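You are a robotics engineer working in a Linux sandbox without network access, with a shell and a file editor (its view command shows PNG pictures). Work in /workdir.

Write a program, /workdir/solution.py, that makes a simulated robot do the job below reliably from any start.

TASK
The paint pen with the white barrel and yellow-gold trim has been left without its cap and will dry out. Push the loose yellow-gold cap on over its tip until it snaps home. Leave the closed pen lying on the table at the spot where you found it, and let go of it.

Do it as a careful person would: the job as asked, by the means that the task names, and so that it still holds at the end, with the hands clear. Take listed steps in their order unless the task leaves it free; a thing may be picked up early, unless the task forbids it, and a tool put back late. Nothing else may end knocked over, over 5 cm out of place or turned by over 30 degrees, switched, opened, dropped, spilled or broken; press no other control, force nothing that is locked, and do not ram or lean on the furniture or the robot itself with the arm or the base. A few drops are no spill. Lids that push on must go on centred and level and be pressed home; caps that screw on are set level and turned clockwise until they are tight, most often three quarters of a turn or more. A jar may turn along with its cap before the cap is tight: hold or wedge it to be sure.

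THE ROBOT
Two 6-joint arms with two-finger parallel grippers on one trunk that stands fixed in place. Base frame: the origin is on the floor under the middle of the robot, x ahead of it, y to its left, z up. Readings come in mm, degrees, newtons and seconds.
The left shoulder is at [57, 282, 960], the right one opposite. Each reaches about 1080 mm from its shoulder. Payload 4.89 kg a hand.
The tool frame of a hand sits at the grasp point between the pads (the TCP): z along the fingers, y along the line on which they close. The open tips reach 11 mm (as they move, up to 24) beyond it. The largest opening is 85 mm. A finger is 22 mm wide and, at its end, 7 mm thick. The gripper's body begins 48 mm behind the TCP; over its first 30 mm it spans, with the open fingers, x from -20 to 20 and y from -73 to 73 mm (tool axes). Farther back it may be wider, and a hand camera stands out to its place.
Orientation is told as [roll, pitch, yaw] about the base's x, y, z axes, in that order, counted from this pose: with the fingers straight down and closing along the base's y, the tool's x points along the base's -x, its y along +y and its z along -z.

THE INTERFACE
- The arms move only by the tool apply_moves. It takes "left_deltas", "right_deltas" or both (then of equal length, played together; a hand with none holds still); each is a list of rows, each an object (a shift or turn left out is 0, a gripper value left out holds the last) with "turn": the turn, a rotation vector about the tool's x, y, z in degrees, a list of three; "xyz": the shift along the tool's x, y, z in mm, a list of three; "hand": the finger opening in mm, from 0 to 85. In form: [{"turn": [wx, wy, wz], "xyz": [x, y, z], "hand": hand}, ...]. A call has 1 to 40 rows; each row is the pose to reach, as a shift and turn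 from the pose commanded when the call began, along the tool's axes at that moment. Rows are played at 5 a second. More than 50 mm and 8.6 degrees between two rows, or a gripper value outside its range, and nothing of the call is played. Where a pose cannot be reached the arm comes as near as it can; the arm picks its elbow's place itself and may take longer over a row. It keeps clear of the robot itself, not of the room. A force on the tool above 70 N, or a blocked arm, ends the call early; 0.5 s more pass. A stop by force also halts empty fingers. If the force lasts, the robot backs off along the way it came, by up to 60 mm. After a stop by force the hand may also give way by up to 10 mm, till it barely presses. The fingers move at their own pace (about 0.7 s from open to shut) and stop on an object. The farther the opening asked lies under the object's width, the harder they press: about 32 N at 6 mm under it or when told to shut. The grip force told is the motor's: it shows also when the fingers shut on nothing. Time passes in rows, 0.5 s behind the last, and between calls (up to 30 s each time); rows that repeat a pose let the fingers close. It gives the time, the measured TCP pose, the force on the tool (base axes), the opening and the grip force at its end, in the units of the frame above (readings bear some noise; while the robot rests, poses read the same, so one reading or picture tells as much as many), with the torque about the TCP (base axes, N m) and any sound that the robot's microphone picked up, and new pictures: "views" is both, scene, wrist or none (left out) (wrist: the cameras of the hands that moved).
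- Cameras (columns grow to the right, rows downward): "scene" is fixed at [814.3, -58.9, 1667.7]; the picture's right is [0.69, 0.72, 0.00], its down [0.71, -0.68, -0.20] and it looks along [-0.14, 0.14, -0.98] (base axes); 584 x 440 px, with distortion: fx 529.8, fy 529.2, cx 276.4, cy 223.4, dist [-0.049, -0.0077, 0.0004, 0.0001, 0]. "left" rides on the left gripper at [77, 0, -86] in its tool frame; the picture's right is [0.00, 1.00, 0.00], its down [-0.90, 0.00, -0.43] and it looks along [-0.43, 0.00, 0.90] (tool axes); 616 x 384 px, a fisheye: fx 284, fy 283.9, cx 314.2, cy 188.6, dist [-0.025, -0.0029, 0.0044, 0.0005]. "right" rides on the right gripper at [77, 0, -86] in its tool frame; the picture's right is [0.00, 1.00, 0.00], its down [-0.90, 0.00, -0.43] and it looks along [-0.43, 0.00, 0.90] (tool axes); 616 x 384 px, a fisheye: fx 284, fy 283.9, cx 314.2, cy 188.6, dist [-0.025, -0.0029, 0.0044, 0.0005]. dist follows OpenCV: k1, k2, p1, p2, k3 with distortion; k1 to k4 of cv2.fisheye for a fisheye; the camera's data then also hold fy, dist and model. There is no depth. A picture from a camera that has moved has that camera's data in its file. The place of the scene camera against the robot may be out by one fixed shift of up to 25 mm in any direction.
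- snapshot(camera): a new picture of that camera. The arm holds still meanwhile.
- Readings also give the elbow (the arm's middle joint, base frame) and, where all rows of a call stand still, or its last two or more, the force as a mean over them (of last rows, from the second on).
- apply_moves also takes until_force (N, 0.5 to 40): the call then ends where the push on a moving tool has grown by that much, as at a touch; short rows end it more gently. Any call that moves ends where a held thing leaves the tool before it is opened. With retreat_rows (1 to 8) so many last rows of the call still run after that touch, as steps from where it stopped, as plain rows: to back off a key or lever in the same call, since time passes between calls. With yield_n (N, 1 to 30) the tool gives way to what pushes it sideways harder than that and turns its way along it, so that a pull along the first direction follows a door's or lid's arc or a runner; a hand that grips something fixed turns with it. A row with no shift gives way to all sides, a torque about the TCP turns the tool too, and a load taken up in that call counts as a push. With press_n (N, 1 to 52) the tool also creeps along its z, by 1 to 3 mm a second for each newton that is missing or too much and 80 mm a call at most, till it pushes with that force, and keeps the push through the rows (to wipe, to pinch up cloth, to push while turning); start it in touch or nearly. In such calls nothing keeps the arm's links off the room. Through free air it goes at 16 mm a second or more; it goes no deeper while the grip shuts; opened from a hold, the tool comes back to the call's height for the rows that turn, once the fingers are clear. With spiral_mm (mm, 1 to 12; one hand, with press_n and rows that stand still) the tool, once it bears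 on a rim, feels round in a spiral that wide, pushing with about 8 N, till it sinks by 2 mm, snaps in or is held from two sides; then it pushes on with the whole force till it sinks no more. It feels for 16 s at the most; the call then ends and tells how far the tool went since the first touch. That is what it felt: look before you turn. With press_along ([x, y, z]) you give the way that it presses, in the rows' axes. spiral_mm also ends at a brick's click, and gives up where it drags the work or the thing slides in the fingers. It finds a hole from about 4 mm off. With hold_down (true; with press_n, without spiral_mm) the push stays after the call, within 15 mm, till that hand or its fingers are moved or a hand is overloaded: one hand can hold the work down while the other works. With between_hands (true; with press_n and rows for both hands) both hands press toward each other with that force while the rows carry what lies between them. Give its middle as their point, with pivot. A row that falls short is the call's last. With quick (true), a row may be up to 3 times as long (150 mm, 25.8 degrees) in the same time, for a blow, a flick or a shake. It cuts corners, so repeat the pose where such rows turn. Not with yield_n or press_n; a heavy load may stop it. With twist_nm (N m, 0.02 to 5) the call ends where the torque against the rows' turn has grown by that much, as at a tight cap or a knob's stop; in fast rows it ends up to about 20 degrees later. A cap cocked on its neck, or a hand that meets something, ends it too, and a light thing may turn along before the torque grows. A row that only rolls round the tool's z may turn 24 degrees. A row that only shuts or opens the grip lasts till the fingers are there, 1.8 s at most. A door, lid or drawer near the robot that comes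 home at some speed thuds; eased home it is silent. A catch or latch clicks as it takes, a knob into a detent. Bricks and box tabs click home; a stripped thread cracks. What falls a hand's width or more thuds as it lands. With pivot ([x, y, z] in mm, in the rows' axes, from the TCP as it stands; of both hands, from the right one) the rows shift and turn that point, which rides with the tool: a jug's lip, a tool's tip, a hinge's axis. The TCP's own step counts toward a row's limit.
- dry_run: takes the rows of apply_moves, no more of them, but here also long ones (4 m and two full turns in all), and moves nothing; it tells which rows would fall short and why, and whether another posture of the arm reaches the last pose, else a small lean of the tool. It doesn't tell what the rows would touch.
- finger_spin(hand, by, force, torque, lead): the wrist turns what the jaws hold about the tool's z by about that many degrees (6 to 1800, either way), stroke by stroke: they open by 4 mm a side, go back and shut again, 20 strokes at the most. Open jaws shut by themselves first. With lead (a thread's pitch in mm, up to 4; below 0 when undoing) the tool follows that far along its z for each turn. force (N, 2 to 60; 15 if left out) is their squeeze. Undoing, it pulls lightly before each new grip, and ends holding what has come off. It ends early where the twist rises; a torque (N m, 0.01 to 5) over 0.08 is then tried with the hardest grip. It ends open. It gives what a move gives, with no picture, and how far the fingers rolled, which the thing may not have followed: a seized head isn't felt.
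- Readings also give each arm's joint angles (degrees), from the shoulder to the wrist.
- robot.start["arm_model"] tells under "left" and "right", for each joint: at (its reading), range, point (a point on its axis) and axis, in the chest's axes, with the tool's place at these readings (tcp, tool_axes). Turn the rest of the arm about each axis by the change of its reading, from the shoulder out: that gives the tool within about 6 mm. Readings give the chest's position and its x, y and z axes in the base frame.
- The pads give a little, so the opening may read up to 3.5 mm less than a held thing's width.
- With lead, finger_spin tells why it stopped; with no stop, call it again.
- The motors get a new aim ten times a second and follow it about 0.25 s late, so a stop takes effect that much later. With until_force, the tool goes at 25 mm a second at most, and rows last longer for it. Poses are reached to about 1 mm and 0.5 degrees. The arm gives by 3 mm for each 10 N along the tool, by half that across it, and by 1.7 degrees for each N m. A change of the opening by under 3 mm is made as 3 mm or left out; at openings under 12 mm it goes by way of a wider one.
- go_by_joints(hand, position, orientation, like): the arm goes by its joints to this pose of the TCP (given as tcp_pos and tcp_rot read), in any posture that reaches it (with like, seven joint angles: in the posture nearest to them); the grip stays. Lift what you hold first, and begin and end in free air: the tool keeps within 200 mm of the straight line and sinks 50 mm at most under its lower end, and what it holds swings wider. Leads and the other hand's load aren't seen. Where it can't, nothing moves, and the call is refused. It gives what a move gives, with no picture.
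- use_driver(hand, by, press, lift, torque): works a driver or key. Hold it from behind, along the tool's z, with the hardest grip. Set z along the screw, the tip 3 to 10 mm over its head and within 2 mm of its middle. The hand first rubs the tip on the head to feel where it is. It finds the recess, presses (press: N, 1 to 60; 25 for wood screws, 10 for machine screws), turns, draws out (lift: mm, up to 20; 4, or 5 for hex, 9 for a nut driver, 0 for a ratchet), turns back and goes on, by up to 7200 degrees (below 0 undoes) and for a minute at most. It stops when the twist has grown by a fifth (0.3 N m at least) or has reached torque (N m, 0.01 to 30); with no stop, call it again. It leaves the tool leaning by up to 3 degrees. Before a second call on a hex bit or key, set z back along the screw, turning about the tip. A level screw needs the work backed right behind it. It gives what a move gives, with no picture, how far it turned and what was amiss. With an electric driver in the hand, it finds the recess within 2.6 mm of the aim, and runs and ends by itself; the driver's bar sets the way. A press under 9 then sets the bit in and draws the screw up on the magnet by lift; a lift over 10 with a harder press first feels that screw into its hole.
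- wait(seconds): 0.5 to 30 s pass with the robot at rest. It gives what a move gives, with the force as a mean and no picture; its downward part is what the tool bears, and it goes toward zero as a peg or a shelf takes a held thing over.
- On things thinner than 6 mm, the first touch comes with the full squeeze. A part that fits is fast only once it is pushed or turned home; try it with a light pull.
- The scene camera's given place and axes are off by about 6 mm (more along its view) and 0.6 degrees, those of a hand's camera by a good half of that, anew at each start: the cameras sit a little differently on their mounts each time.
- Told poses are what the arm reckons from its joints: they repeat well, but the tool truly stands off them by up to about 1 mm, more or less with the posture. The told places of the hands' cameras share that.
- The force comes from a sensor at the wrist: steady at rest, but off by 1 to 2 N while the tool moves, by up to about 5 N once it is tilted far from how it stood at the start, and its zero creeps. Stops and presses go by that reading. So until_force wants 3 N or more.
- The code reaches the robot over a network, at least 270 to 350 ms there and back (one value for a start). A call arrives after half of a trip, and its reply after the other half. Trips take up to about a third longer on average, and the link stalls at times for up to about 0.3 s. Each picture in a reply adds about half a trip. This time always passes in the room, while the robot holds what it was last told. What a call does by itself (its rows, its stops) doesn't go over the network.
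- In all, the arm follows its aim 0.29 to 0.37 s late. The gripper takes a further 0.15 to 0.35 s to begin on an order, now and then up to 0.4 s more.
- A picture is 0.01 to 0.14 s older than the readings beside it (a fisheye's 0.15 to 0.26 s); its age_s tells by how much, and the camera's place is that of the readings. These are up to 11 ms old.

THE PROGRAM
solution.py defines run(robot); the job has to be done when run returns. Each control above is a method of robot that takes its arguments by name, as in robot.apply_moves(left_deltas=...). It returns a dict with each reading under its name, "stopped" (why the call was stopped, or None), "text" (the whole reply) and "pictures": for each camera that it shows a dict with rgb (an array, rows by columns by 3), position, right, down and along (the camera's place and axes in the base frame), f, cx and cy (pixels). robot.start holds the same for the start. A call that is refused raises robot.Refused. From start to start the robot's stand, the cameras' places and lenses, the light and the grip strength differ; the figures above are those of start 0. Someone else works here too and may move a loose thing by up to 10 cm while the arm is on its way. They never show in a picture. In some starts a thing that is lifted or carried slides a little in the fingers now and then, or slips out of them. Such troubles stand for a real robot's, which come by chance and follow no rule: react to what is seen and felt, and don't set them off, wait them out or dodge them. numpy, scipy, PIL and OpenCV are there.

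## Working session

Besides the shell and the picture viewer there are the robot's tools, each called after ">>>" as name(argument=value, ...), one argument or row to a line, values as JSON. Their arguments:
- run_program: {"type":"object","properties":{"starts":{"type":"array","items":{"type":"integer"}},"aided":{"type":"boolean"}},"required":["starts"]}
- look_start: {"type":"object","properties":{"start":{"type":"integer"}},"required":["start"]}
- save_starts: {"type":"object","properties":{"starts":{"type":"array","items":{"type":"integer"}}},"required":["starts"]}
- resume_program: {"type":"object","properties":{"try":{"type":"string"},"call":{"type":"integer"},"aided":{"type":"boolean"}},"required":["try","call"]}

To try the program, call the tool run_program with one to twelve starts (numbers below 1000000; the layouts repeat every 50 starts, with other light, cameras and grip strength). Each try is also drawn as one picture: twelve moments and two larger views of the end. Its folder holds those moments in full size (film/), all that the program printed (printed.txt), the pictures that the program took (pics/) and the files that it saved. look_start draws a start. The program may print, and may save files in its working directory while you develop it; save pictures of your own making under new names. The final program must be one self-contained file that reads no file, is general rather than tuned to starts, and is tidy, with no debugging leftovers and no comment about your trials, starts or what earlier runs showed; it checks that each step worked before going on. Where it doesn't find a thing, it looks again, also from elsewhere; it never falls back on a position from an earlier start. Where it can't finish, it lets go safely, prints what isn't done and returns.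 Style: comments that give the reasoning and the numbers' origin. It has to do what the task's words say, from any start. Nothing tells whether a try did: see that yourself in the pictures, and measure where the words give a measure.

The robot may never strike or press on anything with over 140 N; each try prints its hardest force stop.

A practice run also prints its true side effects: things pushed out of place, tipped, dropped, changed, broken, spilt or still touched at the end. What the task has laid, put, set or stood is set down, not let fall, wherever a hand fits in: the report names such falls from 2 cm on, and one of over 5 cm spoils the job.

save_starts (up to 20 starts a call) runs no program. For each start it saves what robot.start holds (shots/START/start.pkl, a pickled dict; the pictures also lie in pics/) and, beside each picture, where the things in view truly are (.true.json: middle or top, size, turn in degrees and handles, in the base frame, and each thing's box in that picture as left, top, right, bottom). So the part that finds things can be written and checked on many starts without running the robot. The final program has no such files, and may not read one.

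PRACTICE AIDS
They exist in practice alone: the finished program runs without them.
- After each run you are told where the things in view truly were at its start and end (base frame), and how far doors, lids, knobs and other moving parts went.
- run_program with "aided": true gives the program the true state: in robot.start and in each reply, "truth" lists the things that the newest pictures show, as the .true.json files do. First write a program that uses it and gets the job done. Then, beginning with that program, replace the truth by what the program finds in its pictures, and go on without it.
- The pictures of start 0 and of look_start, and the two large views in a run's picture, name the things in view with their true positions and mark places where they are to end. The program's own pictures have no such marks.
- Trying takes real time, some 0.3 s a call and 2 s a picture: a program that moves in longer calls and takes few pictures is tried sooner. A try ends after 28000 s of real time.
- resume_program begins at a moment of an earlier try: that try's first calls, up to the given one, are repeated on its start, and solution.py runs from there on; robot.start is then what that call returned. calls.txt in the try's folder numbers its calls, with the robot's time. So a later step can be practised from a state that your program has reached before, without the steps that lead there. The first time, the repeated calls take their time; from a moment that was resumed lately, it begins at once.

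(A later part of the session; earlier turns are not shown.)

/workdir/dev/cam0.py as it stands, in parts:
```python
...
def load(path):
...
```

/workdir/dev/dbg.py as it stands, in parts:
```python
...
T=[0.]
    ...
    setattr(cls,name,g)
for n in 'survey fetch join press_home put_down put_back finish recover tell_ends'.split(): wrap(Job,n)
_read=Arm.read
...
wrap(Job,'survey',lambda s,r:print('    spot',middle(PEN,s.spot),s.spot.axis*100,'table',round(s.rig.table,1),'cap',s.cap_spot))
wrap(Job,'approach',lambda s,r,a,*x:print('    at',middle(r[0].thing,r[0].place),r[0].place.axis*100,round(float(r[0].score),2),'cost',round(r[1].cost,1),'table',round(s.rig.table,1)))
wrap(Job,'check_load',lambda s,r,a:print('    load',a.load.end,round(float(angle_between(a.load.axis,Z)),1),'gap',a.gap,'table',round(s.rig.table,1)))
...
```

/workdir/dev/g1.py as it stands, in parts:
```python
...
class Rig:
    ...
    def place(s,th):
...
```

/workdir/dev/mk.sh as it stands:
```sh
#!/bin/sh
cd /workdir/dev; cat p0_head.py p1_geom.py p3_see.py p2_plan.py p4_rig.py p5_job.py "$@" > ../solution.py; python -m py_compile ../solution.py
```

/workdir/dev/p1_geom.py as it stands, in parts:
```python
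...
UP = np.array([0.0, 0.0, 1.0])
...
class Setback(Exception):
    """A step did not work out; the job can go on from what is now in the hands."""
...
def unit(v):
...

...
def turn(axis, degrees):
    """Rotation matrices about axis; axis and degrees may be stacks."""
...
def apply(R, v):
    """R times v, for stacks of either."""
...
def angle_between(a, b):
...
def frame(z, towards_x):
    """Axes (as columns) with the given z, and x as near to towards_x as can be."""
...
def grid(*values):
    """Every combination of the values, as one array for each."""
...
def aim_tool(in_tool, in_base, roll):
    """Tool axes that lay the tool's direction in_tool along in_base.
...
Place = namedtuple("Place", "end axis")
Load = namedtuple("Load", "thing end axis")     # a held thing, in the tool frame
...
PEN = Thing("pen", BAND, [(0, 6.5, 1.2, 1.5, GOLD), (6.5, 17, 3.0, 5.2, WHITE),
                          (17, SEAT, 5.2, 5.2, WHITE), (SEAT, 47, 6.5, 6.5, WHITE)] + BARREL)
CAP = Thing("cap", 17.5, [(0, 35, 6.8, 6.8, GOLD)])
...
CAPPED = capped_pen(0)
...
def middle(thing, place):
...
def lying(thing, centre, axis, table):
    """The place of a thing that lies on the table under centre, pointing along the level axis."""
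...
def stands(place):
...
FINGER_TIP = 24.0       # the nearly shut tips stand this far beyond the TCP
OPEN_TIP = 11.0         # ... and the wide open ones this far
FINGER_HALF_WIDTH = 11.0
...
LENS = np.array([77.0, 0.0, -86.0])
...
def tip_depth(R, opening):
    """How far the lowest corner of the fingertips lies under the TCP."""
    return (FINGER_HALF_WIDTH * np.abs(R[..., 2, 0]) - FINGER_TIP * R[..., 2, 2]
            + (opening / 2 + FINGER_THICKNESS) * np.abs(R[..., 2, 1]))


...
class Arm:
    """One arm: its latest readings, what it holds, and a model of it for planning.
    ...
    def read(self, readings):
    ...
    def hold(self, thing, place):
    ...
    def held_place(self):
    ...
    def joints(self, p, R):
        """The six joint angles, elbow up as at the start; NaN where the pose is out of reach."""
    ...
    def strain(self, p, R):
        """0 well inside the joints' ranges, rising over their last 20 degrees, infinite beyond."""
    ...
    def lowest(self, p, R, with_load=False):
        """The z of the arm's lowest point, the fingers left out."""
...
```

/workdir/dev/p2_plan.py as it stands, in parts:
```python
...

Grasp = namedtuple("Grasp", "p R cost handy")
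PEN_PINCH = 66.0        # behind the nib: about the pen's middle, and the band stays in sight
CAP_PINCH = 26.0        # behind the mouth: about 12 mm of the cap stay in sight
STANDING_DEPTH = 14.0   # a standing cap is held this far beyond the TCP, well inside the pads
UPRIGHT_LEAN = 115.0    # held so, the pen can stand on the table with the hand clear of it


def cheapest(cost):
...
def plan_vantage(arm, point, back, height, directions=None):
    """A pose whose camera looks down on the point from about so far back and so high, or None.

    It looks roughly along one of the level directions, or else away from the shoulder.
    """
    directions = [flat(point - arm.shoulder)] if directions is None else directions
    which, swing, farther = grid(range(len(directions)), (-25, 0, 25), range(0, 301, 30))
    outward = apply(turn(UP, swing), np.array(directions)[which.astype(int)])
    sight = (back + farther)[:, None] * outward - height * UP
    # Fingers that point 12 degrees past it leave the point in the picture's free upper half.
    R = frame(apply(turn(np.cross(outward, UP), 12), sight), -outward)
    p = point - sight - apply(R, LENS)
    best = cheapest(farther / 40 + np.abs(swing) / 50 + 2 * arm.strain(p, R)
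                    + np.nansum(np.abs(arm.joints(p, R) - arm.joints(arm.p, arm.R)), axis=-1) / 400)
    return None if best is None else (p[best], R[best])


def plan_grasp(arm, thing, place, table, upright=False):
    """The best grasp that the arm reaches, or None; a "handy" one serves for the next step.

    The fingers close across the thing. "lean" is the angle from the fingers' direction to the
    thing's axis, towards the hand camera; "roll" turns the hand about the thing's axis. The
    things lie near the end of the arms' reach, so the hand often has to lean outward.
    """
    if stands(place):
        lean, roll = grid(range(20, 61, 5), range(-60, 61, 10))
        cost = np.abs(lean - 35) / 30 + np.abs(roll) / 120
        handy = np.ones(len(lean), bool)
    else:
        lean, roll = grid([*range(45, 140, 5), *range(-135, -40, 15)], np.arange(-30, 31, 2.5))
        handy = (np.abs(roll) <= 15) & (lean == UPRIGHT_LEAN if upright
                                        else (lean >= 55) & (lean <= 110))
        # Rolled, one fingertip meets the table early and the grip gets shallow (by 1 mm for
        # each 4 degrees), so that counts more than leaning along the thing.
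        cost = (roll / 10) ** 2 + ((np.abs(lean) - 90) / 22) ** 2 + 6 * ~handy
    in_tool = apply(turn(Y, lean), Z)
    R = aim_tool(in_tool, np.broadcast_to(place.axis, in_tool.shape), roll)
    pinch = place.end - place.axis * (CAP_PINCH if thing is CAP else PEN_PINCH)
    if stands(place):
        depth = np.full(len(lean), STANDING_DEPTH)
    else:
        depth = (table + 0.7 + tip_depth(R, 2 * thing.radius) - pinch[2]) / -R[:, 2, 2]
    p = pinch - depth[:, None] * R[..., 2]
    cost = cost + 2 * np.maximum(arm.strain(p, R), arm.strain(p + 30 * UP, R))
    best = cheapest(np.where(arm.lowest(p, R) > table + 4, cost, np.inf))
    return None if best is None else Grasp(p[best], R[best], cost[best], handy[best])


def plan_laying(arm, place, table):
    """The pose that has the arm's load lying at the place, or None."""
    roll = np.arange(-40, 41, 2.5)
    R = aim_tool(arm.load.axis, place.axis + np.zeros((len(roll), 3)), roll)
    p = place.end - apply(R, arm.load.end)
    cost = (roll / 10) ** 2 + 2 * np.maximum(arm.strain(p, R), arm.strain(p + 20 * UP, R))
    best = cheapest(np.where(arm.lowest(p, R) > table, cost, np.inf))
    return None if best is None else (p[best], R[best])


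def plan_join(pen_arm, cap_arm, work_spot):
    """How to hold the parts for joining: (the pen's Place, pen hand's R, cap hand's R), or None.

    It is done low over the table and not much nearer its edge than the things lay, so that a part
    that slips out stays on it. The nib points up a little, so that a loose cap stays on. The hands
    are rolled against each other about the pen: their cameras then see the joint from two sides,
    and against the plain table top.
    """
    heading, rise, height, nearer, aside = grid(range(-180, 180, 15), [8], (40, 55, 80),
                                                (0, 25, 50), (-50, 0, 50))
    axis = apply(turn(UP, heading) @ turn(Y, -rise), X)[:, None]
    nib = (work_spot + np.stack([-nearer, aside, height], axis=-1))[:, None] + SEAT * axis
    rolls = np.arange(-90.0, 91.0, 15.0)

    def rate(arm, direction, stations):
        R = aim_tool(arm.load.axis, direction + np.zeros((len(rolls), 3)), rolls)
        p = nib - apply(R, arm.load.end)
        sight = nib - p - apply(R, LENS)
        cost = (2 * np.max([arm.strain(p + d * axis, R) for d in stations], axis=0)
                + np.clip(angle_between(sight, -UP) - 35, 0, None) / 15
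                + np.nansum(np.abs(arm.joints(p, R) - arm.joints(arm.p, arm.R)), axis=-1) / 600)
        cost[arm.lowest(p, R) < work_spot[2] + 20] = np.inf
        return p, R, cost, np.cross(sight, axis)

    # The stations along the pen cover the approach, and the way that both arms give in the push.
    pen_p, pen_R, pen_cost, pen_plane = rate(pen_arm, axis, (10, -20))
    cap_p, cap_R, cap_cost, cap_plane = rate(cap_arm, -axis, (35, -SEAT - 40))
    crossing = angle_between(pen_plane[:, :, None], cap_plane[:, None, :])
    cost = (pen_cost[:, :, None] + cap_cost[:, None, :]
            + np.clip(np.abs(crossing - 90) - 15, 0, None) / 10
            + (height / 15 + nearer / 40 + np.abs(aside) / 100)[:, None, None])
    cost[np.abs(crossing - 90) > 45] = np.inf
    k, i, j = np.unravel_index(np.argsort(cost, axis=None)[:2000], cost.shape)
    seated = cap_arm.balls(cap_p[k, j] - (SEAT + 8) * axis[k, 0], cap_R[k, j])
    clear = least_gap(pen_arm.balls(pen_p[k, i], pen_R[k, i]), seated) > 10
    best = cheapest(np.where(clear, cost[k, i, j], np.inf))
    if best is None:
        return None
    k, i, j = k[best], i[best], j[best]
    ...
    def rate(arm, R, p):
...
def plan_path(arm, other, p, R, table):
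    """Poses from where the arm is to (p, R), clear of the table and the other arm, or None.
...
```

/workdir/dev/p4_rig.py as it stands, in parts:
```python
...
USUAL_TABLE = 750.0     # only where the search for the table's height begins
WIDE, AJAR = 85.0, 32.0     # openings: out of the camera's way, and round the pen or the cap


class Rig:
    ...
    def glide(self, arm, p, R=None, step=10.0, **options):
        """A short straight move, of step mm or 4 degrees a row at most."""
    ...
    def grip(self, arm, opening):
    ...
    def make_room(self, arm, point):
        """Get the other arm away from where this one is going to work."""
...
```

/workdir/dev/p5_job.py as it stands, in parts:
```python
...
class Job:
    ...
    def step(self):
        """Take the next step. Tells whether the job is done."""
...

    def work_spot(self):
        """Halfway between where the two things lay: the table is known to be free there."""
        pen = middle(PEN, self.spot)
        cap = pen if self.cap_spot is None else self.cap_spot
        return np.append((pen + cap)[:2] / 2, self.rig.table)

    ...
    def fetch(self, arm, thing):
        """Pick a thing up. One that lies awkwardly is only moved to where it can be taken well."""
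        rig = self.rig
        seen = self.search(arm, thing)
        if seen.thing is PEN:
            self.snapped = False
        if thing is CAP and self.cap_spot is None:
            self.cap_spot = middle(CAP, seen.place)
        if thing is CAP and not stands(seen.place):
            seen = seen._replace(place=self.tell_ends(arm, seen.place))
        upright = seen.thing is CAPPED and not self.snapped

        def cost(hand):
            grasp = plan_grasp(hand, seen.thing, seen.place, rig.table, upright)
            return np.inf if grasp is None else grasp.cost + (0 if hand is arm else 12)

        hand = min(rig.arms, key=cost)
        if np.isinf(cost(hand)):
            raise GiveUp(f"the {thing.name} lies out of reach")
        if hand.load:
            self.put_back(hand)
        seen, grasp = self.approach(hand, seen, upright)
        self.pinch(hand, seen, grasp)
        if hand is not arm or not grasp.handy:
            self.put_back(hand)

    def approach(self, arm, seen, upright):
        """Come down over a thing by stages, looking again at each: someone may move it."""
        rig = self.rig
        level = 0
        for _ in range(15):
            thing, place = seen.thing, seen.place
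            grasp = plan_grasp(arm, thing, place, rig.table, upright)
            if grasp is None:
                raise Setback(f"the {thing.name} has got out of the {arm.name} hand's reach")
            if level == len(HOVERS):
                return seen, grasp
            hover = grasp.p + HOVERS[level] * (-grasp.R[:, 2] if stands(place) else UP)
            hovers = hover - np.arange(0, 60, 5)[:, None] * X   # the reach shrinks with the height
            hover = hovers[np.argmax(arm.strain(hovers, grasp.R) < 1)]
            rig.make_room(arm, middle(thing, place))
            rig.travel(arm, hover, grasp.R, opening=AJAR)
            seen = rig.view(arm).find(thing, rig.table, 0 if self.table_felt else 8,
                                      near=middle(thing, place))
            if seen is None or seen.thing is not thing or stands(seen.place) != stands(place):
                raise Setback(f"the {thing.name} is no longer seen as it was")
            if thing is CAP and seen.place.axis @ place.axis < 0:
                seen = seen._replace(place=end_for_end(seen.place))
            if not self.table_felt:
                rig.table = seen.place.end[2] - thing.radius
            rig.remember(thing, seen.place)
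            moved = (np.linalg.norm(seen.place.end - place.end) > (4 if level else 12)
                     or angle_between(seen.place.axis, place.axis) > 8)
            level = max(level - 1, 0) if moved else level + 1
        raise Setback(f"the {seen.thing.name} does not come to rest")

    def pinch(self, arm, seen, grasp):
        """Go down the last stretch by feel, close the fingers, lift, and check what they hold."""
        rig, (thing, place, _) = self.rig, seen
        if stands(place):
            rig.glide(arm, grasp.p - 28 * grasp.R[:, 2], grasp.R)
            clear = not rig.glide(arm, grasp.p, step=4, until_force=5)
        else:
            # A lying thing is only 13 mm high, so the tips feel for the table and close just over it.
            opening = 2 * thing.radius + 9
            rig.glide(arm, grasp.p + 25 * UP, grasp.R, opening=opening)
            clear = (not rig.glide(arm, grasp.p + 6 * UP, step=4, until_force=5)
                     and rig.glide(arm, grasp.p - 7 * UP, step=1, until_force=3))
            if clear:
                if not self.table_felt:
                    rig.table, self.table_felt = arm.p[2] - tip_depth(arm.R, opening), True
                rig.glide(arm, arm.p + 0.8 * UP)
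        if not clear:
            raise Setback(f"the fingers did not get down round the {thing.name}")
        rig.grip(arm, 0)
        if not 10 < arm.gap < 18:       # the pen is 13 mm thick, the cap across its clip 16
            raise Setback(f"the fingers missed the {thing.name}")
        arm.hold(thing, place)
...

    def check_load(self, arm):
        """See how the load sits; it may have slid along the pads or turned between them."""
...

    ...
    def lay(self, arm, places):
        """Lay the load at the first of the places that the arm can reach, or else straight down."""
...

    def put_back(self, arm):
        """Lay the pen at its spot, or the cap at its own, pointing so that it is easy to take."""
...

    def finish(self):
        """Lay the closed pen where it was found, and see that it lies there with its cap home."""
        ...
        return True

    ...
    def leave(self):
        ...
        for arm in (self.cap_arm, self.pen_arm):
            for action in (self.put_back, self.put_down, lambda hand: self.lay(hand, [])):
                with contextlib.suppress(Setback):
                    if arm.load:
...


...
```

View /tmp/b.png

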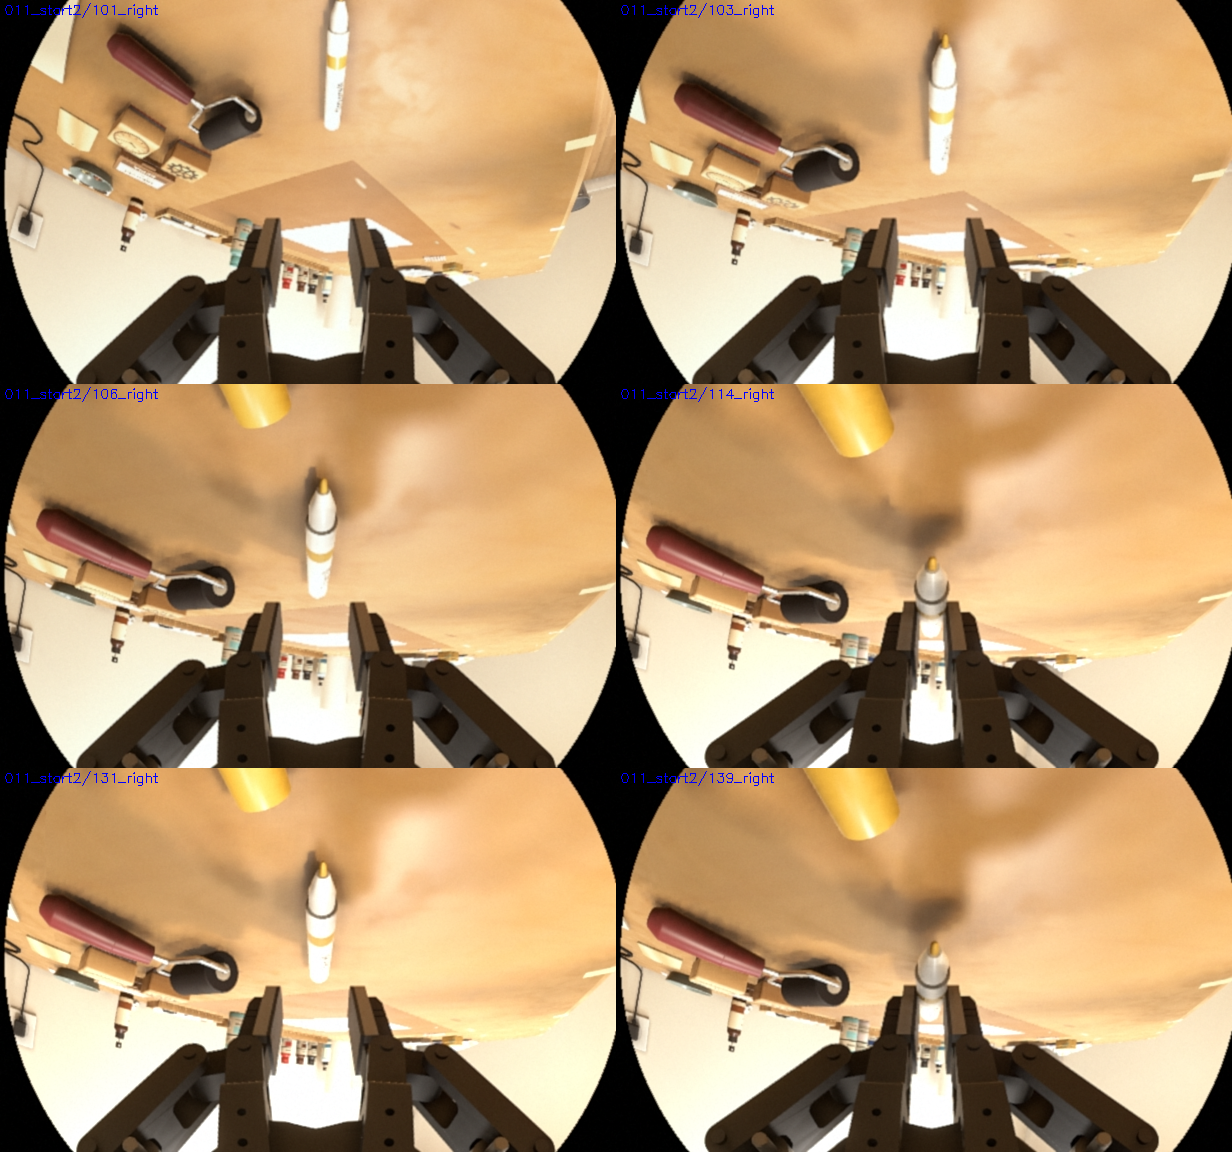

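```bash
cd /workdir/dev; cp -r . ../dev_bak1; python - <<'EOF'
import re
def sub(f,a,b):
    s=open(f).read(); assert s.count(a)==1,(f,a,s.count(a)); open(f,'w').write(s.replace(a,b))
sub('p1_geom.py','''    return (FINGER_HALF_WIDTH * np.abs(R[..., 2, 0]) - FINGER_TIP * R[..., 2, 2]
''','''    # The fingers swing on links, so their tips draw back along an arc as they open.
    tip = FINGER_TIP - (FINGER_TIP - OPEN_TIP) * ((opening - 10) / 75) ** 2
    return (FINGER_HALF_WIDTH * np.abs(R[..., 2, 0]) - tip * R[..., 2, 2]
''')
sub('p2_plan.py','''    which, swing, farther = grid(range(len(directions)), (-25, 0, 25), range(0, 301, 30))
''','''    which, swing, farther, short = grid(range(len(directions)), (-25, 0, 25), range(0, 301, 30),
                                        (14, 4))
''')
sub('p2_plan.py','''    # Fingers that point 12 degrees past it leave the point in the picture's free upper half.
    R = frame(apply(turn(np.cross(outward, UP), 12), sight), -outward)
    p = point - sight - apply(R, LENS)
    best = cheapest(farther / 40 + np.abs(swing) / 50 + 2 * arm.strain(p, R)
''','''    # The camera looks 25 degrees past the fingers. With these a few degrees short of the point,
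    # it lies in the picture's free upper half.
    R = frame(apply(turn(np.cross(UP, outward), short), sight), -outward)
    p = point - sight - apply(R, LENS)
    best = cheapest(farther / 40 + np.abs(swing) / 50 - short / 10 + 2 * arm.strain(p, R)
''')
s=open('p2_plan.py').read()
a=s.index('def plan_grasp'); b=s.index('def plan_laying')
s=s[:a]+'''def plan_grasp(arm, thing, place, table, upright=False):
    """The best grasp that the arm reaches, or None; a "handy" one serves for the next step.

    The fingers close across the thing. "lean" is the angle from the fingers' direction to the
    thing's axis, towards the hand camera; "roll" turns the hand about the thing's axis. The
    things lie near the end of the arms' reach, so the hand often has to lean outward. Where that
    would be across the thing, the hand comes down askew, and the closing fingers swivel it.
    """
    if stands(place):
        lean, roll, skew = grid(range(20, 61, 5), range(-60, 61, 10), [0])
        cost = np.abs(lean - 35) / 30 + np.abs(roll) / 120
        handy = np.ones(len(lean), bool)
        opening = np.full(len(lean), AJAR)
    else:
        most = 30 if thing is CAP else 45       # beyond, the short cap jams corner to corner
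        lean, roll, skew = grid([*range(45, 140, 5), *range(-135, -40, 15)],
                                np.arange(-17.5, 18, 2.5), range(-most, most + 1, 15))
        handy = lean == UPRIGHT_LEAN if upright else (lean >= 55) & (lean <= 110)
        if thing is CAP:
            handy &= np.abs(skew) <= 15
        opening = 9 + 2 * (thing.radius / np.cos(np.radians(skew))
                           + FINGER_HALF_WIDTH * np.abs(np.tan(np.radians(skew))))
        # Rolled, one open fingertip is higher than the other by so many mm. Above the thing's
        # radius, the grip gets so shallow that it squeezes the thing out.
        uneven = opening * np.abs(np.sin(np.radians(roll)))
        cost = ((uneven / 3.8) ** 2 + ((np.abs(lean) - 90) / 22) ** 2 + np.abs(skew) / 14
                + 6 * ~handy + np.where(uneven > thing.radius, np.inf, 0))
    in_tool, axis = apply(turn(Y, lean), Z), apply(turn(UP, skew), place.axis)
    R = aim_tool(in_tool, axis, roll)
    back = np.where(handy, CAP_PINCH, CAP.length / 2) if thing is CAP else PEN_PINCH + 0 * lean
    pinch = place.end - back[:, None] * place.axis
    if stands(place):
        depth = np.full(len(lean), STANDING_DEPTH)
    else:
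        depth = (table + 0.7 + tip_depth(R, 2 * thing.radius) - pinch[:, 2]) / -R[:, 2, 2]
    p = pinch - depth[:, None] * R[..., 2]
    cost = cost + 2 * np.maximum(arm.strain(p, R), arm.strain(p + 25 * UP, R))
    k = cheapest(np.where(arm.lowest(p, R) > table + 4, cost, np.inf))
    return None if k is None else Grasp(
        p[k], R[k], opening[k], Place(pinch[k] + back[k] * axis[k], axis[k]), cost[k], handy[k])


'''+s[b:]
s=s.replace('Grasp = namedtuple("Grasp", "p R cost handy")\n','''Grasp = namedtuple("Grasp", "p R opening place cost handy")     # place: the thing's, once gripped
WIDE, AJAR = 85.0, 32.0     # openings: out of the camera's way, and round the pen or the cap
''')
open('p2_plan.py','w').write(s)
sub('p4_rig.py','''WIDE, AJAR = 85.0, 32.0     # openings: out of the camera's way, and round the pen or the cap
''','')
sub('p2_plan.py','''    def rate(arm, direction, stations):
''','''    def rate(arm, direction, stations):
        centre = nib - direction * arm.load.thing.length / 2
''')
sub('p2_plan.py','''                + np.clip(angle_between(sight, -UP) - 35, 0, None) / 15
''','''                + np.clip(angle_between(sight, -UP) - 35, 0, None) / 15
                + np.clip(np.linalg.norm(centre - arm.shoulder, axis=-1) - EASY_REACH, 0, None) / 30
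''')
sub('p2_plan.py','''UPRIGHT_LEAN = 115.0    # held so, the pen can stand on the table with the hand clear of it
''','''UPRIGHT_LEAN = 115.0    # held so, the pen can stand on the table with the hand clear of it
EASY_REACH = 970.0      # from the shoulder; so far out, a thing can be taken however it lies
''')
sub('p2_plan.py','''    It is done low over the table and not much nearer its edge than the things lay, so that a part
    that slips out stays on it. The nib''','''    It is done low over the table and not much nearer its edge than the things lay, so that a part
    that slips out stays on it and in reach. The nib''')

sub('p5_job.py','''        if hand.load:
            self.put_back(hand)
        seen, grasp = self.approach(hand, seen, upright)
        self.pinch(hand, seen, grasp)
        if hand is not arm or not grasp.handy:
            self.put_back(hand)
''','''        if hand.load:
            self.set_aside(hand)
        seen, grasp = self.approach(hand, seen, upright)
        self.pinch(hand, seen.thing, grasp)
        if hand is arm and grasp.handy:
            self.check_load(arm)
        else:
            self.set_aside(hand)
''')
sub('p5_job.py','''(-grasp.R[:, 2] if stands(place) else UP)''','''unit((not stands(place)) * UP - grasp.R[:, 2])''')
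s=open('p5_job.py').read()
a=s.index('    def pinch'); b=s.index('    def check_load')
s=s[:a]+'''    def pinch(self, arm, thing, grasp):
        """Go down the last stretch by feel, close the fingers, and lift."""
        rig = self.rig
        if stands(grasp.place):
            rig.glide(arm, grasp.p - 28 * grasp.R[:, 2], grasp.R)
            clear = not rig.glide(arm, grasp.p, step=4, until_force=5)
        else:
            # A lying thing is only 13 mm high, so the tips feel for the table and close just over it.
            rig.glide(arm, grasp.p + 25 * UP, grasp.R, opening=grasp.opening)
            clear = (not rig.glide(arm, grasp.p + 6 * UP, step=4, until_force=5)
                     and rig.glide(arm, grasp.p - 9 * UP, step=1, until_force=3))
            if clear:
                ajar, shut = (tip_depth(arm.R, gap) for gap in (grasp.opening, 2 * thing.radius))
                if not self.table_felt:
                    rig.table, self.table_felt = arm.p[2] - ajar, True
                rig.glide(arm, arm.p + max(0.8, 0.5 + shut - ajar) * UP)
        if not clear:
            raise Setback(f"the fingers did not get down round the {thing.name}")
        rig.grip(arm, 0)
        # The pen is 13 mm thick and the cap across its clip 16; a cap that jams askew can still be
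        # moved.
        if not 10 < arm.gap < (18 if grasp.handy else CAP.length + 3):
            raise Setback(f"the fingers missed the {thing.name}")
        arm.hold(thing, grasp.place)
        # Closing, the pads centre the thing and square it up.
        arm.load = Load(thing, arm.load.end * [1, 0, 1], unit(arm.load.axis * [1, 0, 1]))
        rig.glide(arm, arm.p + 18 * UP, step=5)

'''+s[b:]
a=s.index('    def put_back'); b=s.index('    def finish')
s=s[:a]+'''    def set_aside(self, arm):
        """Lay the load where its own arm can take it well, and clear of the other part."""
        rig, thing, held = self.rig, arm.load.thing, arm.held_place()
        owner, other = (self.cap_arm, PEN) if thing is CAP else (self.pen_arm, CAP)
        rig.make_room(arm, self.work_spot())

        def cost(place):
            grasp = plan_grasp(owner, thing, place, rig.table, self.needs_pressing(thing))
            centre = middle(thing, place)
            # The other part must lie clear of half a pen and of the open fingers.
            crowded = (thing is not CAPPED and other in rig.last_seen
                       and np.linalg.norm(centre - rig.last_seen[other]) < 110)
            return np.inf if grasp is None else (
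                grasp.cost + 20 * crowded + np.linalg.norm(centre - middle(thing, held)) / 100
                + angle_between(place.axis, held.axis) / 90)

        self.lay(arm, sorted((lying(thing, self.work_spot() + [-35, aside, 0], turn(UP, heading) @ X,
                                    rig.table)
                              for aside, heading in grid(range(-110, 111, 55), range(0, 360, 30)).T),
                             key=cost))

    def put_back(self, arm):
        """Lay the pen at its spot, pointing as it did if the hand can turn so."""
        centre = middle(PEN, self.spot)
        self.rig.make_room(arm, centre)
        self.lay(arm, [lying(arm.load.thing, centre, turn(UP, degrees) @ self.spot.axis, self.rig.table)
                       for degrees in (0, 10, -10, 30, -30, 60, -60, 90, -90, 135, -135, 180)])

'''+s[b:]
s=s.replace('''        upright = seen.thing is CAPPED and not self.snapped
''','''        upright = self.needs_pressing(seen.thing)
''')
s=s.replace('''    def work_spot(self):''','''    def needs_pressing(self, thing):
        return thing is CAPPED and not self.snapped

    def work_spot(self):''')
s=s.replace('''            for action in (self.put_back, self.put_down, lambda hand: self.lay(hand, [])):
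''','''            tidy = self.put_back if arm is self.pen_arm else self.set_aside
            for action in (tidy, self.put_down, lambda hand: self.lay(hand, [])):
''')
open('p5_job.py','w').write(s)
sub('dbg.py',"put_down put_back finish","put_down put_back set_aside finish")
sub('dbg.py',"'cost',round(r[1].cost,1),","'cost',round(r[1].cost,1),r[1].handy,'lean',round(float(angle_between(r[1].R[:,2],r[1].place.axis))),'roll',round(float(90-angle_between(r[1].R[:,1],UP))),'skew',round(float(angle_between(r[1].place.axis,r[0].place.axis))),")
EOF
./mk.sh dbg.py; cat t19.py | head -40
```

```text
exec(open('p1_geom.py').read()+open('p2_plan.py').read())
import pickle,time
np.set_printoptions(precision=0,suppress=True)
st=pickle.load(open('/workdir/shots/0/start.pkl','rb'))
def desc(arm,p,R): return f'q{arm.joints(p,R)} low {arm.lowest(p,R)-760:.0f}'
for x,y in((871,113),(871,163),(971,113),(921,113),(921,63)):
    L,Rr=Arm('left',st),Arm('right',st)
    pen=Place(np.array([x,y+63,766.5]),Y); cap=Place(np.array([x+9,y-212,760.]),-UP); work=np.array([x+4,y-106,760.])
    print('=====',x,y)
    for arm,pt,b in((L,middle(PEN,pen),290),(Rr,cap.end,80)):
        p,R=plan_vantage(arm,pt,b); print('vantage',p+R@LENS-pt,desc(arm,p,R),plan_path(arm,L if arm is Rr else Rr,p,R,760) is not None)
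    g=plan_grasp(L,PEN,pen,760); L.p,L.R=g.p,g.R; L.hold(PEN,pen); L.p=L.p+[0,50,20]
    c=plan_grasp(Rr,CAP,cap,760); Rr.p,Rr.R=c.p,c.R; Rr.hold(CAP,cap); Rr.p=Rr.p+20*UP
    t0=time.time(); pl,RP,RC=plan_join(L,Rr,work)
    pp=pl.end-RP@L.load.end; pc=pl.end+35*pl.axis-RC@Rr.load.end
    print('join',f'{time.time()-t0:.1f}s',pl.end-work,pl.axis*100,desc(L,pp,RP),desc(Rr,pc,RC))
    P=plan_path(L,Rr,pp,RP,760); print(' path',P and (len(P),max(p[2] for p,_ in P)-760),end='')
    L.p,L.R=pp,RP; P=plan_path(Rr,L,pc,RC,760); print(' path',P and (len(P),max(p[2] for p,_ in P)-760))
    for ul in (110,115,120):
        UPRIGHT_LEAN=ul; Rr.p,Rr.R=Rr.home; Rr.load=None
        g=plan_grasp(L,CAPPED,pen,760,True); L.p,L.R=g.p,g.R; L.hold(CAPPED,pen); L.p=L.p+20*UP
        r=plan_press(L,Rr,work)
        if r is None: print(ul,'no press'); continue
        pl,RP,RC=r; pp=pl.end+8*UP-RP@L.load.end; pc=pl.end+30*UP-RC@lowest_edge(RC)
        print(ul,g.handy,f'{g.cost:.1f}','press',pl.end-work,desc(L,pp,RP),desc(Rr,pc,RC),RP[:,2]*100,RC[:,2]*100,end='')
        P=plan_path(L,Rr,pp,RP,760); print(' path',P and (len(P),round(max(p[2] for p,_ in P)-760)),end='')
        L.p,L.R=pp,RP; P=plan_path(Rr,L,pc,RC,760); print(' path',P and len(P))
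```

```bash
cd /workdir/dev; cat > t20.py <<'EOF'
exec(open('p1_geom.py').read()+open('p2_plan.py').read())
import pickle,time
np.set_printoptions(precision=0,suppress=True)
st=pickle.load(open('/workdir/shots/0/start.pkl','rb'))
L,Rr=Arm('left',st),Arm('right',st)
t0=time.time();n=0
for thing,own,oth in((PEN,L,Rr),(CAP,Rr,L)):
  print(thing.name,'per heading 0,30..330: H handy own, u unhandy own, o other arm, . none')
  for x in range(880,1130,40):
    row=''
    for y in (-160,-80,0,80,160,240):
        for h in range(0,360,30):
            pl=lying(thing,np.array([x,y,0.]),turn(UP,h)@X,760)
            g=plan_grasp(own,thing,pl,760); n+=1
            row+= ('H' if g.handy else 'u') if g else ('o' if plan_grasp(oth,thing,pl,760) else '.')
        row+=' '
    print(x,row)
print((time.time()-t0)/n)
def desc(arm,p,R): return f'q{arm.joints(p,R)} low {arm.lowest(p,R)-760:.0f}'
for x,y in((871,113),(871,163),(971,113),(921,113),(921,63)):
    L,Rr=Arm('left',st),Arm('right',st)
    pen=Place(np.array([x,y+63,766.5]),Y); cap=Place(np.array([x+9,y-212,760.]),-UP); work=np.array([x+4,y-106,760.])
    print('=====',x,y)
    for arm,pt,b,h in((L,middle(PEN,pen),290,240),(L,middle(PEN,pen),80,190),(Rr,cap.end,80,190)):
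        p,R=plan_vantage(arm,pt,b,h); s=R.T@(pt-p)-LENS; print('vantage',p+R@LENS-pt,'above centre',np.degrees(np.arctan2(s[0],s[2])).round()+25,desc(arm,p,R),plan_path(arm,L if arm is Rr else Rr,p,R,760) is not None)
    g=plan_grasp(L,PEN,pen,760); L.p,L.R=g.p,g.R; L.hold(PEN,g.place); L.p=L.p+[0,50,20]
    print('grasp',g.cost,g.opening,g.place.axis*100,angle_between(g.R[:,2],g.place.axis),g.R[2,1])
    c=plan_grasp(Rr,CAP,cap,760); Rr.p,Rr.R=c.p,c.R; Rr.hold(CAP,cap); Rr.p=Rr.p+20*UP
    t0=time.time(); pl,RP,RC=plan_join(L,Rr,work)
    pp=pl.end-RP@L.load.end; pc=pl.end+35*pl.axis-RC@Rr.load.end
    print('join',f'{time.time()-t0:.1f}s',pl.end-work,pl.axis*100,desc(L,pp,RP),desc(Rr,pc,RC))
    P=plan_path(L,Rr,pp,RP,760); print(' path',P and (len(P),max(p[2] for p,_ in P)-760),end='')
    L.p,L.R=pp,RP; P=plan_path(Rr,L,pc,RC,760); print(' path',P and (len(P),max(p[2] for p,_ in P)-760))
EOF
python t20.py
```

```text
pen per heading 0,30..330: H handy own, u unhandy own, o other arm, . none
880 HHHHHHHHHHHH HHHHHHHHHHHH HHHHHHHHHHHH HHHHHHHHHHHH HHHHHHHHHHHH HHHHHHHHHHHH 
920 HHuuuuuuHHHH HHHHHHHHHHHH HHHHHHHHHHHH HHHHHHHHHHHH HHHHHHHHHHHH HHHHHHHHHHHH 
960 uuouuuuuouHu HHHuuuuuHHHH HHHHHHHHHHHH HHHHHHHHHHHH HHHHHHHHHHHH HHHHHHHHHHHH 
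1000 oooooooooooo HuouuuuuouHH HHHuuuuuHHHH HHHHHHHHHHHH HHHHHHHHHHHH HHHHHHHHHHHH 
1040 oooooooooooo oooooooooooo HuouuuuuouHH HHHuuuuuuHHH HHHuHHHHuHHH HHHHHHHHHHHH 
1080 oooooooooooo oooo.ooooo.o ............ uu.uuuuu.uuu HHHuuuuuuHHH HHHuuuuuuHHH 
1120 oo.......... ............ ............ ............ u..........u uuu.uuuu..uu 
cap per heading 0,30..330: H handy own, u unhandy own, o other arm, . none
880 HHHHHHHHHHHH HHHHHHHHHHHH HHHHHHHHHHHH HHHHHHHHHHHH HHHHHHHHHHuH HHHHouuuuuou 
920 HHHHHHHHHHHH HHHHHHHHHHHH HHHHHHHHHHHH HHHHHHHHHHHH HHHHuuuuuuuH uuuooouuuooo 
960 HHHHHHHHHHHH HHHHHHHHHHHH HHHHHHHHHHHH HHHHouuuuuoH HHHuoouuuuoo oooooooooooo 
1000 HHHHHHHHHHHH HHHHHHHHHHHH HHHHuuuuuuuH HHHuouuuuuou oooooooooooo oooooooooooo 
1040 HHHHuHHuHuHH HHHHuuuuuuuH HHHuouuuuuou oooooooooooo oooooooooooo oooooooooooo 
1080 HHHu.uuuuu.H Huu..uuuu..u ............ oo..oooo..oo oo.ooooo.ooo oooooooooooo 
1120 ............ ............ ............ ............ ............ oo..oooo..oo 
0.010918967544086396
===== 871 113
vantage [-271.  103.  240.] above centre 11.0 q[  7.  19. 109. 164.  82. -12.] low 224 True
vantage [-75.  28. 190.] above centre 11.0 q[ 12.  55.  49. 113.  89.  -9.] low 129 True
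vantage [-74. -29. 190.] above centre 11.0 q[ 12.  58.  44. 111.  89.  -9.] low 123 True
grasp 0.0 22.0 [  0. 100.   0.] 89.99999999990999 9.999999949959998e-05
join 0.1s [-27.  -7.  44.] [-96. -26.  14.] q[  6.  68.  47. 128.  46.  29.] low 26 q[  14.   53.   94.  197.   73. -155.] low 43
 path (25, np.float64(58.09064662751041)) path (35, np.float64(60.86913130756443))
===== 871 163
vantage [-276.   88.  240.] above centre 11.0 q[  3.  17. 112. 164.  81. -12.] low 224 True
vantage [-76.  24. 190.] above centre 11.0 q[  8.  53.  54. 115.  89.  -9.] low 129 True
vantage [-73. -33. 190.] above centre 11.0 q[ 16.  62.  37. 107.  89.  -9.] low 123 True
grasp 0.0 22.0 [  0. 100.   0.] 89.99999999990999 9.999999949959998e-05
join 0.1s [-27.  -7.  44.] [-96. -26.  14.] q[  2.  65.  51. 126.  45.  25.] low 26 q[  19.   55.   89.  195.   76. -152.] low 43
 path (25, np.float64(58.09064662751041)) path (35, np.float64(60.86913130756443))
===== 971 113
vantage [-275.   93.  240.] above centre 11.0 q[  7.  30.  92. 158.  83. -10.] low 224 True
vantage [-104.   35.  190.] above centre 11.0 q[ 10.  65.  30. 112.  88.  -8.] low 140 True
vantage [-104.  -36.  190.] above centre 11.0 q[ 11.  69.  23. 108.  88.  -8.] low 134 True
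grasp 1.3738339385728962 22.0 [  0. 100.   0.] 99.99999999987932 0.1737466575726287
join 0.1s [-77.  43.  44.] [-96. -26.  14.] q[  3.  69.  47. 137.  50.  34.] low 30 q[  15.   61.   79.  196.   66. -141.] low 34
 path (25, np.float64(61.44671483677246)) path (34, np.float64(59.60546588336774))
===== 921 113
vantage [-273.   97.  240.] above centre 11.0 q[  7.  25. 101. 161.  82. -11.] low 224 True
vantage [-75.  27. 190.] above centre 11.0 q[ 11.  65.  29. 103.  89.  -9.] low 129 True
vantage [-75. -28. 190.] above centre 11.0 q[ 12.  70.  21. 100.  89.  -8.] low 123 True
grasp 0.11602123840339607 22.0 [  0. 100.   0.] 94.99999999989491 0.04371929196867909
join 0.1s [-14. -24.  44.] [-50. -86.  14.] q[ 12.  64.  63. 170.  76.  82.] low 28 q[  1.  61.  64. 137.  38. 145.] low 43
 path (33, np.float64(59.43268937872142)) path (34, np.float64(60.86937508008964))
===== 921 63
vantage [-268.  111.  240.] above centre 11.0 q[ 10.  27.  97. 160.  83. -10.] low 224 True
vantage [-102.   42.  190.] above centre 11.0 q[ 13.  59.  43. 118.  88.  -9.] low 140 True
vantage [-76. -24. 190.] above centre 11.0 q[  9.  65.  31. 105.  89.  -9.] low 123 True
grasp 0.4000735540993774 22.0 [  0. 100.   0.] 94.99999999989491 0.08725536178075424
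join 0.1s [-32. -27.  44.] [-26. -96.  14.] q[ 19.  63.  65. 173.  92.  99.] low 28 q[ -3.  63.  52. 103.  38. 114.] low 43
 path (36, np.float64(72.86766142156273)) path (33, np.float64(60.86941518299943))
```

```bash
cd /workdir/dev; python - <<'EOF'
def sub(f,a,b):
    s=open(f).read(); assert s.count(a)==1,(f,a,s.count(a)); open(f,'w').write(s.replace(a,b))
sub('p2_plan.py','''        centre = nib - direction * arm.load.thing.length / 2
''','''        centre = nib + stations[0] * axis - direction * arm.load.thing.length / 2
''')
sub('p2_plan.py','''EASY_REACH, 0, None) / 30
''','''EASY_REACH, 0, None) / 30
                + np.clip(work_spot[0] - 20 - centre[..., 0], 0, None) / 20
''')
sub('p2_plan.py','''    heading, rise, height, nearer, aside = grid(range(-180, 180, 15), [8], (40, 55, 80),
                                                (0, 25, 50), (-50, 0, 50))
    axis = apply(turn(UP, heading) @ turn(Y, -rise), X)[:, None]
''','''    heading, height, nearer, aside = grid(range(-180, 180, 15), (40, 55, 80),
                                          range(-40, 61, 20), (-50, 0, 50))
    axis = apply(turn(UP, heading) @ turn(Y, -8), X)[:, None]
''')
sub('p2_plan.py','''(height / 15 + nearer / 40 + np.abs(aside) / 100)''','''(height / 15 + np.abs(aside) / 100)''')
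EOF
python t20.py | grep -A1 -E "^join|====" | grep -v -E "vantage|^--"
```

```text
===== 871 113
join 0.2s [  6. -24.  44.] [-50. -86.  14.] q[ 10.  61.  70. 173.  71.  81.] low 26 q[  1.  57.  71. 141.  38. 145.] low 43
 path (34, np.float64(71.06066955533186)) path (34, np.float64(60.86937508008964))
===== 871 163
join 0.1s [ -7. -27.  44.] [-26. -96.  14.] q[ 10.  56.  81. 182.  81.  92.] low 26 q[  4.  63.  55. 115.  37. 125.] low 43
 path (36, np.float64(71.06060533710206)) path (33, np.float64(60.86941518299943))
===== 971 113
join 0.2s [-34. -24.  59.] [-50. -86.  14.] q[ 12.  69.  60. 189.  81.  88.] low 30 q[  1.  64.  55. 131.  38. 145.] low 58
 path (34, np.float64(67.36401348539357)) path (34, np.float64(92.33927150329089))
===== 921 113
join 0.2s [  6. -24.  44.] [-50. -86.  14.] q[ 11.  66.  58. 167.  76.  82.] low 28 q[  1.  63.  58. 134.  38. 145.] low 43
 path (33, np.float64(59.43268937872142)) path (34, np.float64(60.86937508008964))
===== 921 63
join 0.2s [ -7. -27.  44.] [-26. -96.  14.] q[ 19.  66.  59. 170.  92.  98.] low 28 q[ -3.  67.  43.  98.  38. 114.] low 43
 path (36, np.float64(72.86766142156273)) path (33, np.float64(60.86941518299943))
```

```bash
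cd /workdir/dev; sed -i 's/range(-180, 180, 15), (40, 55, 80),/range(-180, 180, 15), (40, 46, 55, 80),/' p2_plan.py; python t20.py | grep -A1 -E "^join|====" | grep -v -E "vantage|^--" | sed -n 7,9p; ./mk.sh dbg.py
```

```text
===== 971 113
join 0.2s [-34. -24.  50.] [-50. -86.  14.] q[ 12.  70.  60. 189.  81.  88.] low 21 q[  1.  64.  55. 132.  38. 145.] low 49
 path (34, np.float64(75.16697725549352)) path (34, np.float64(74.54054466847413))
```

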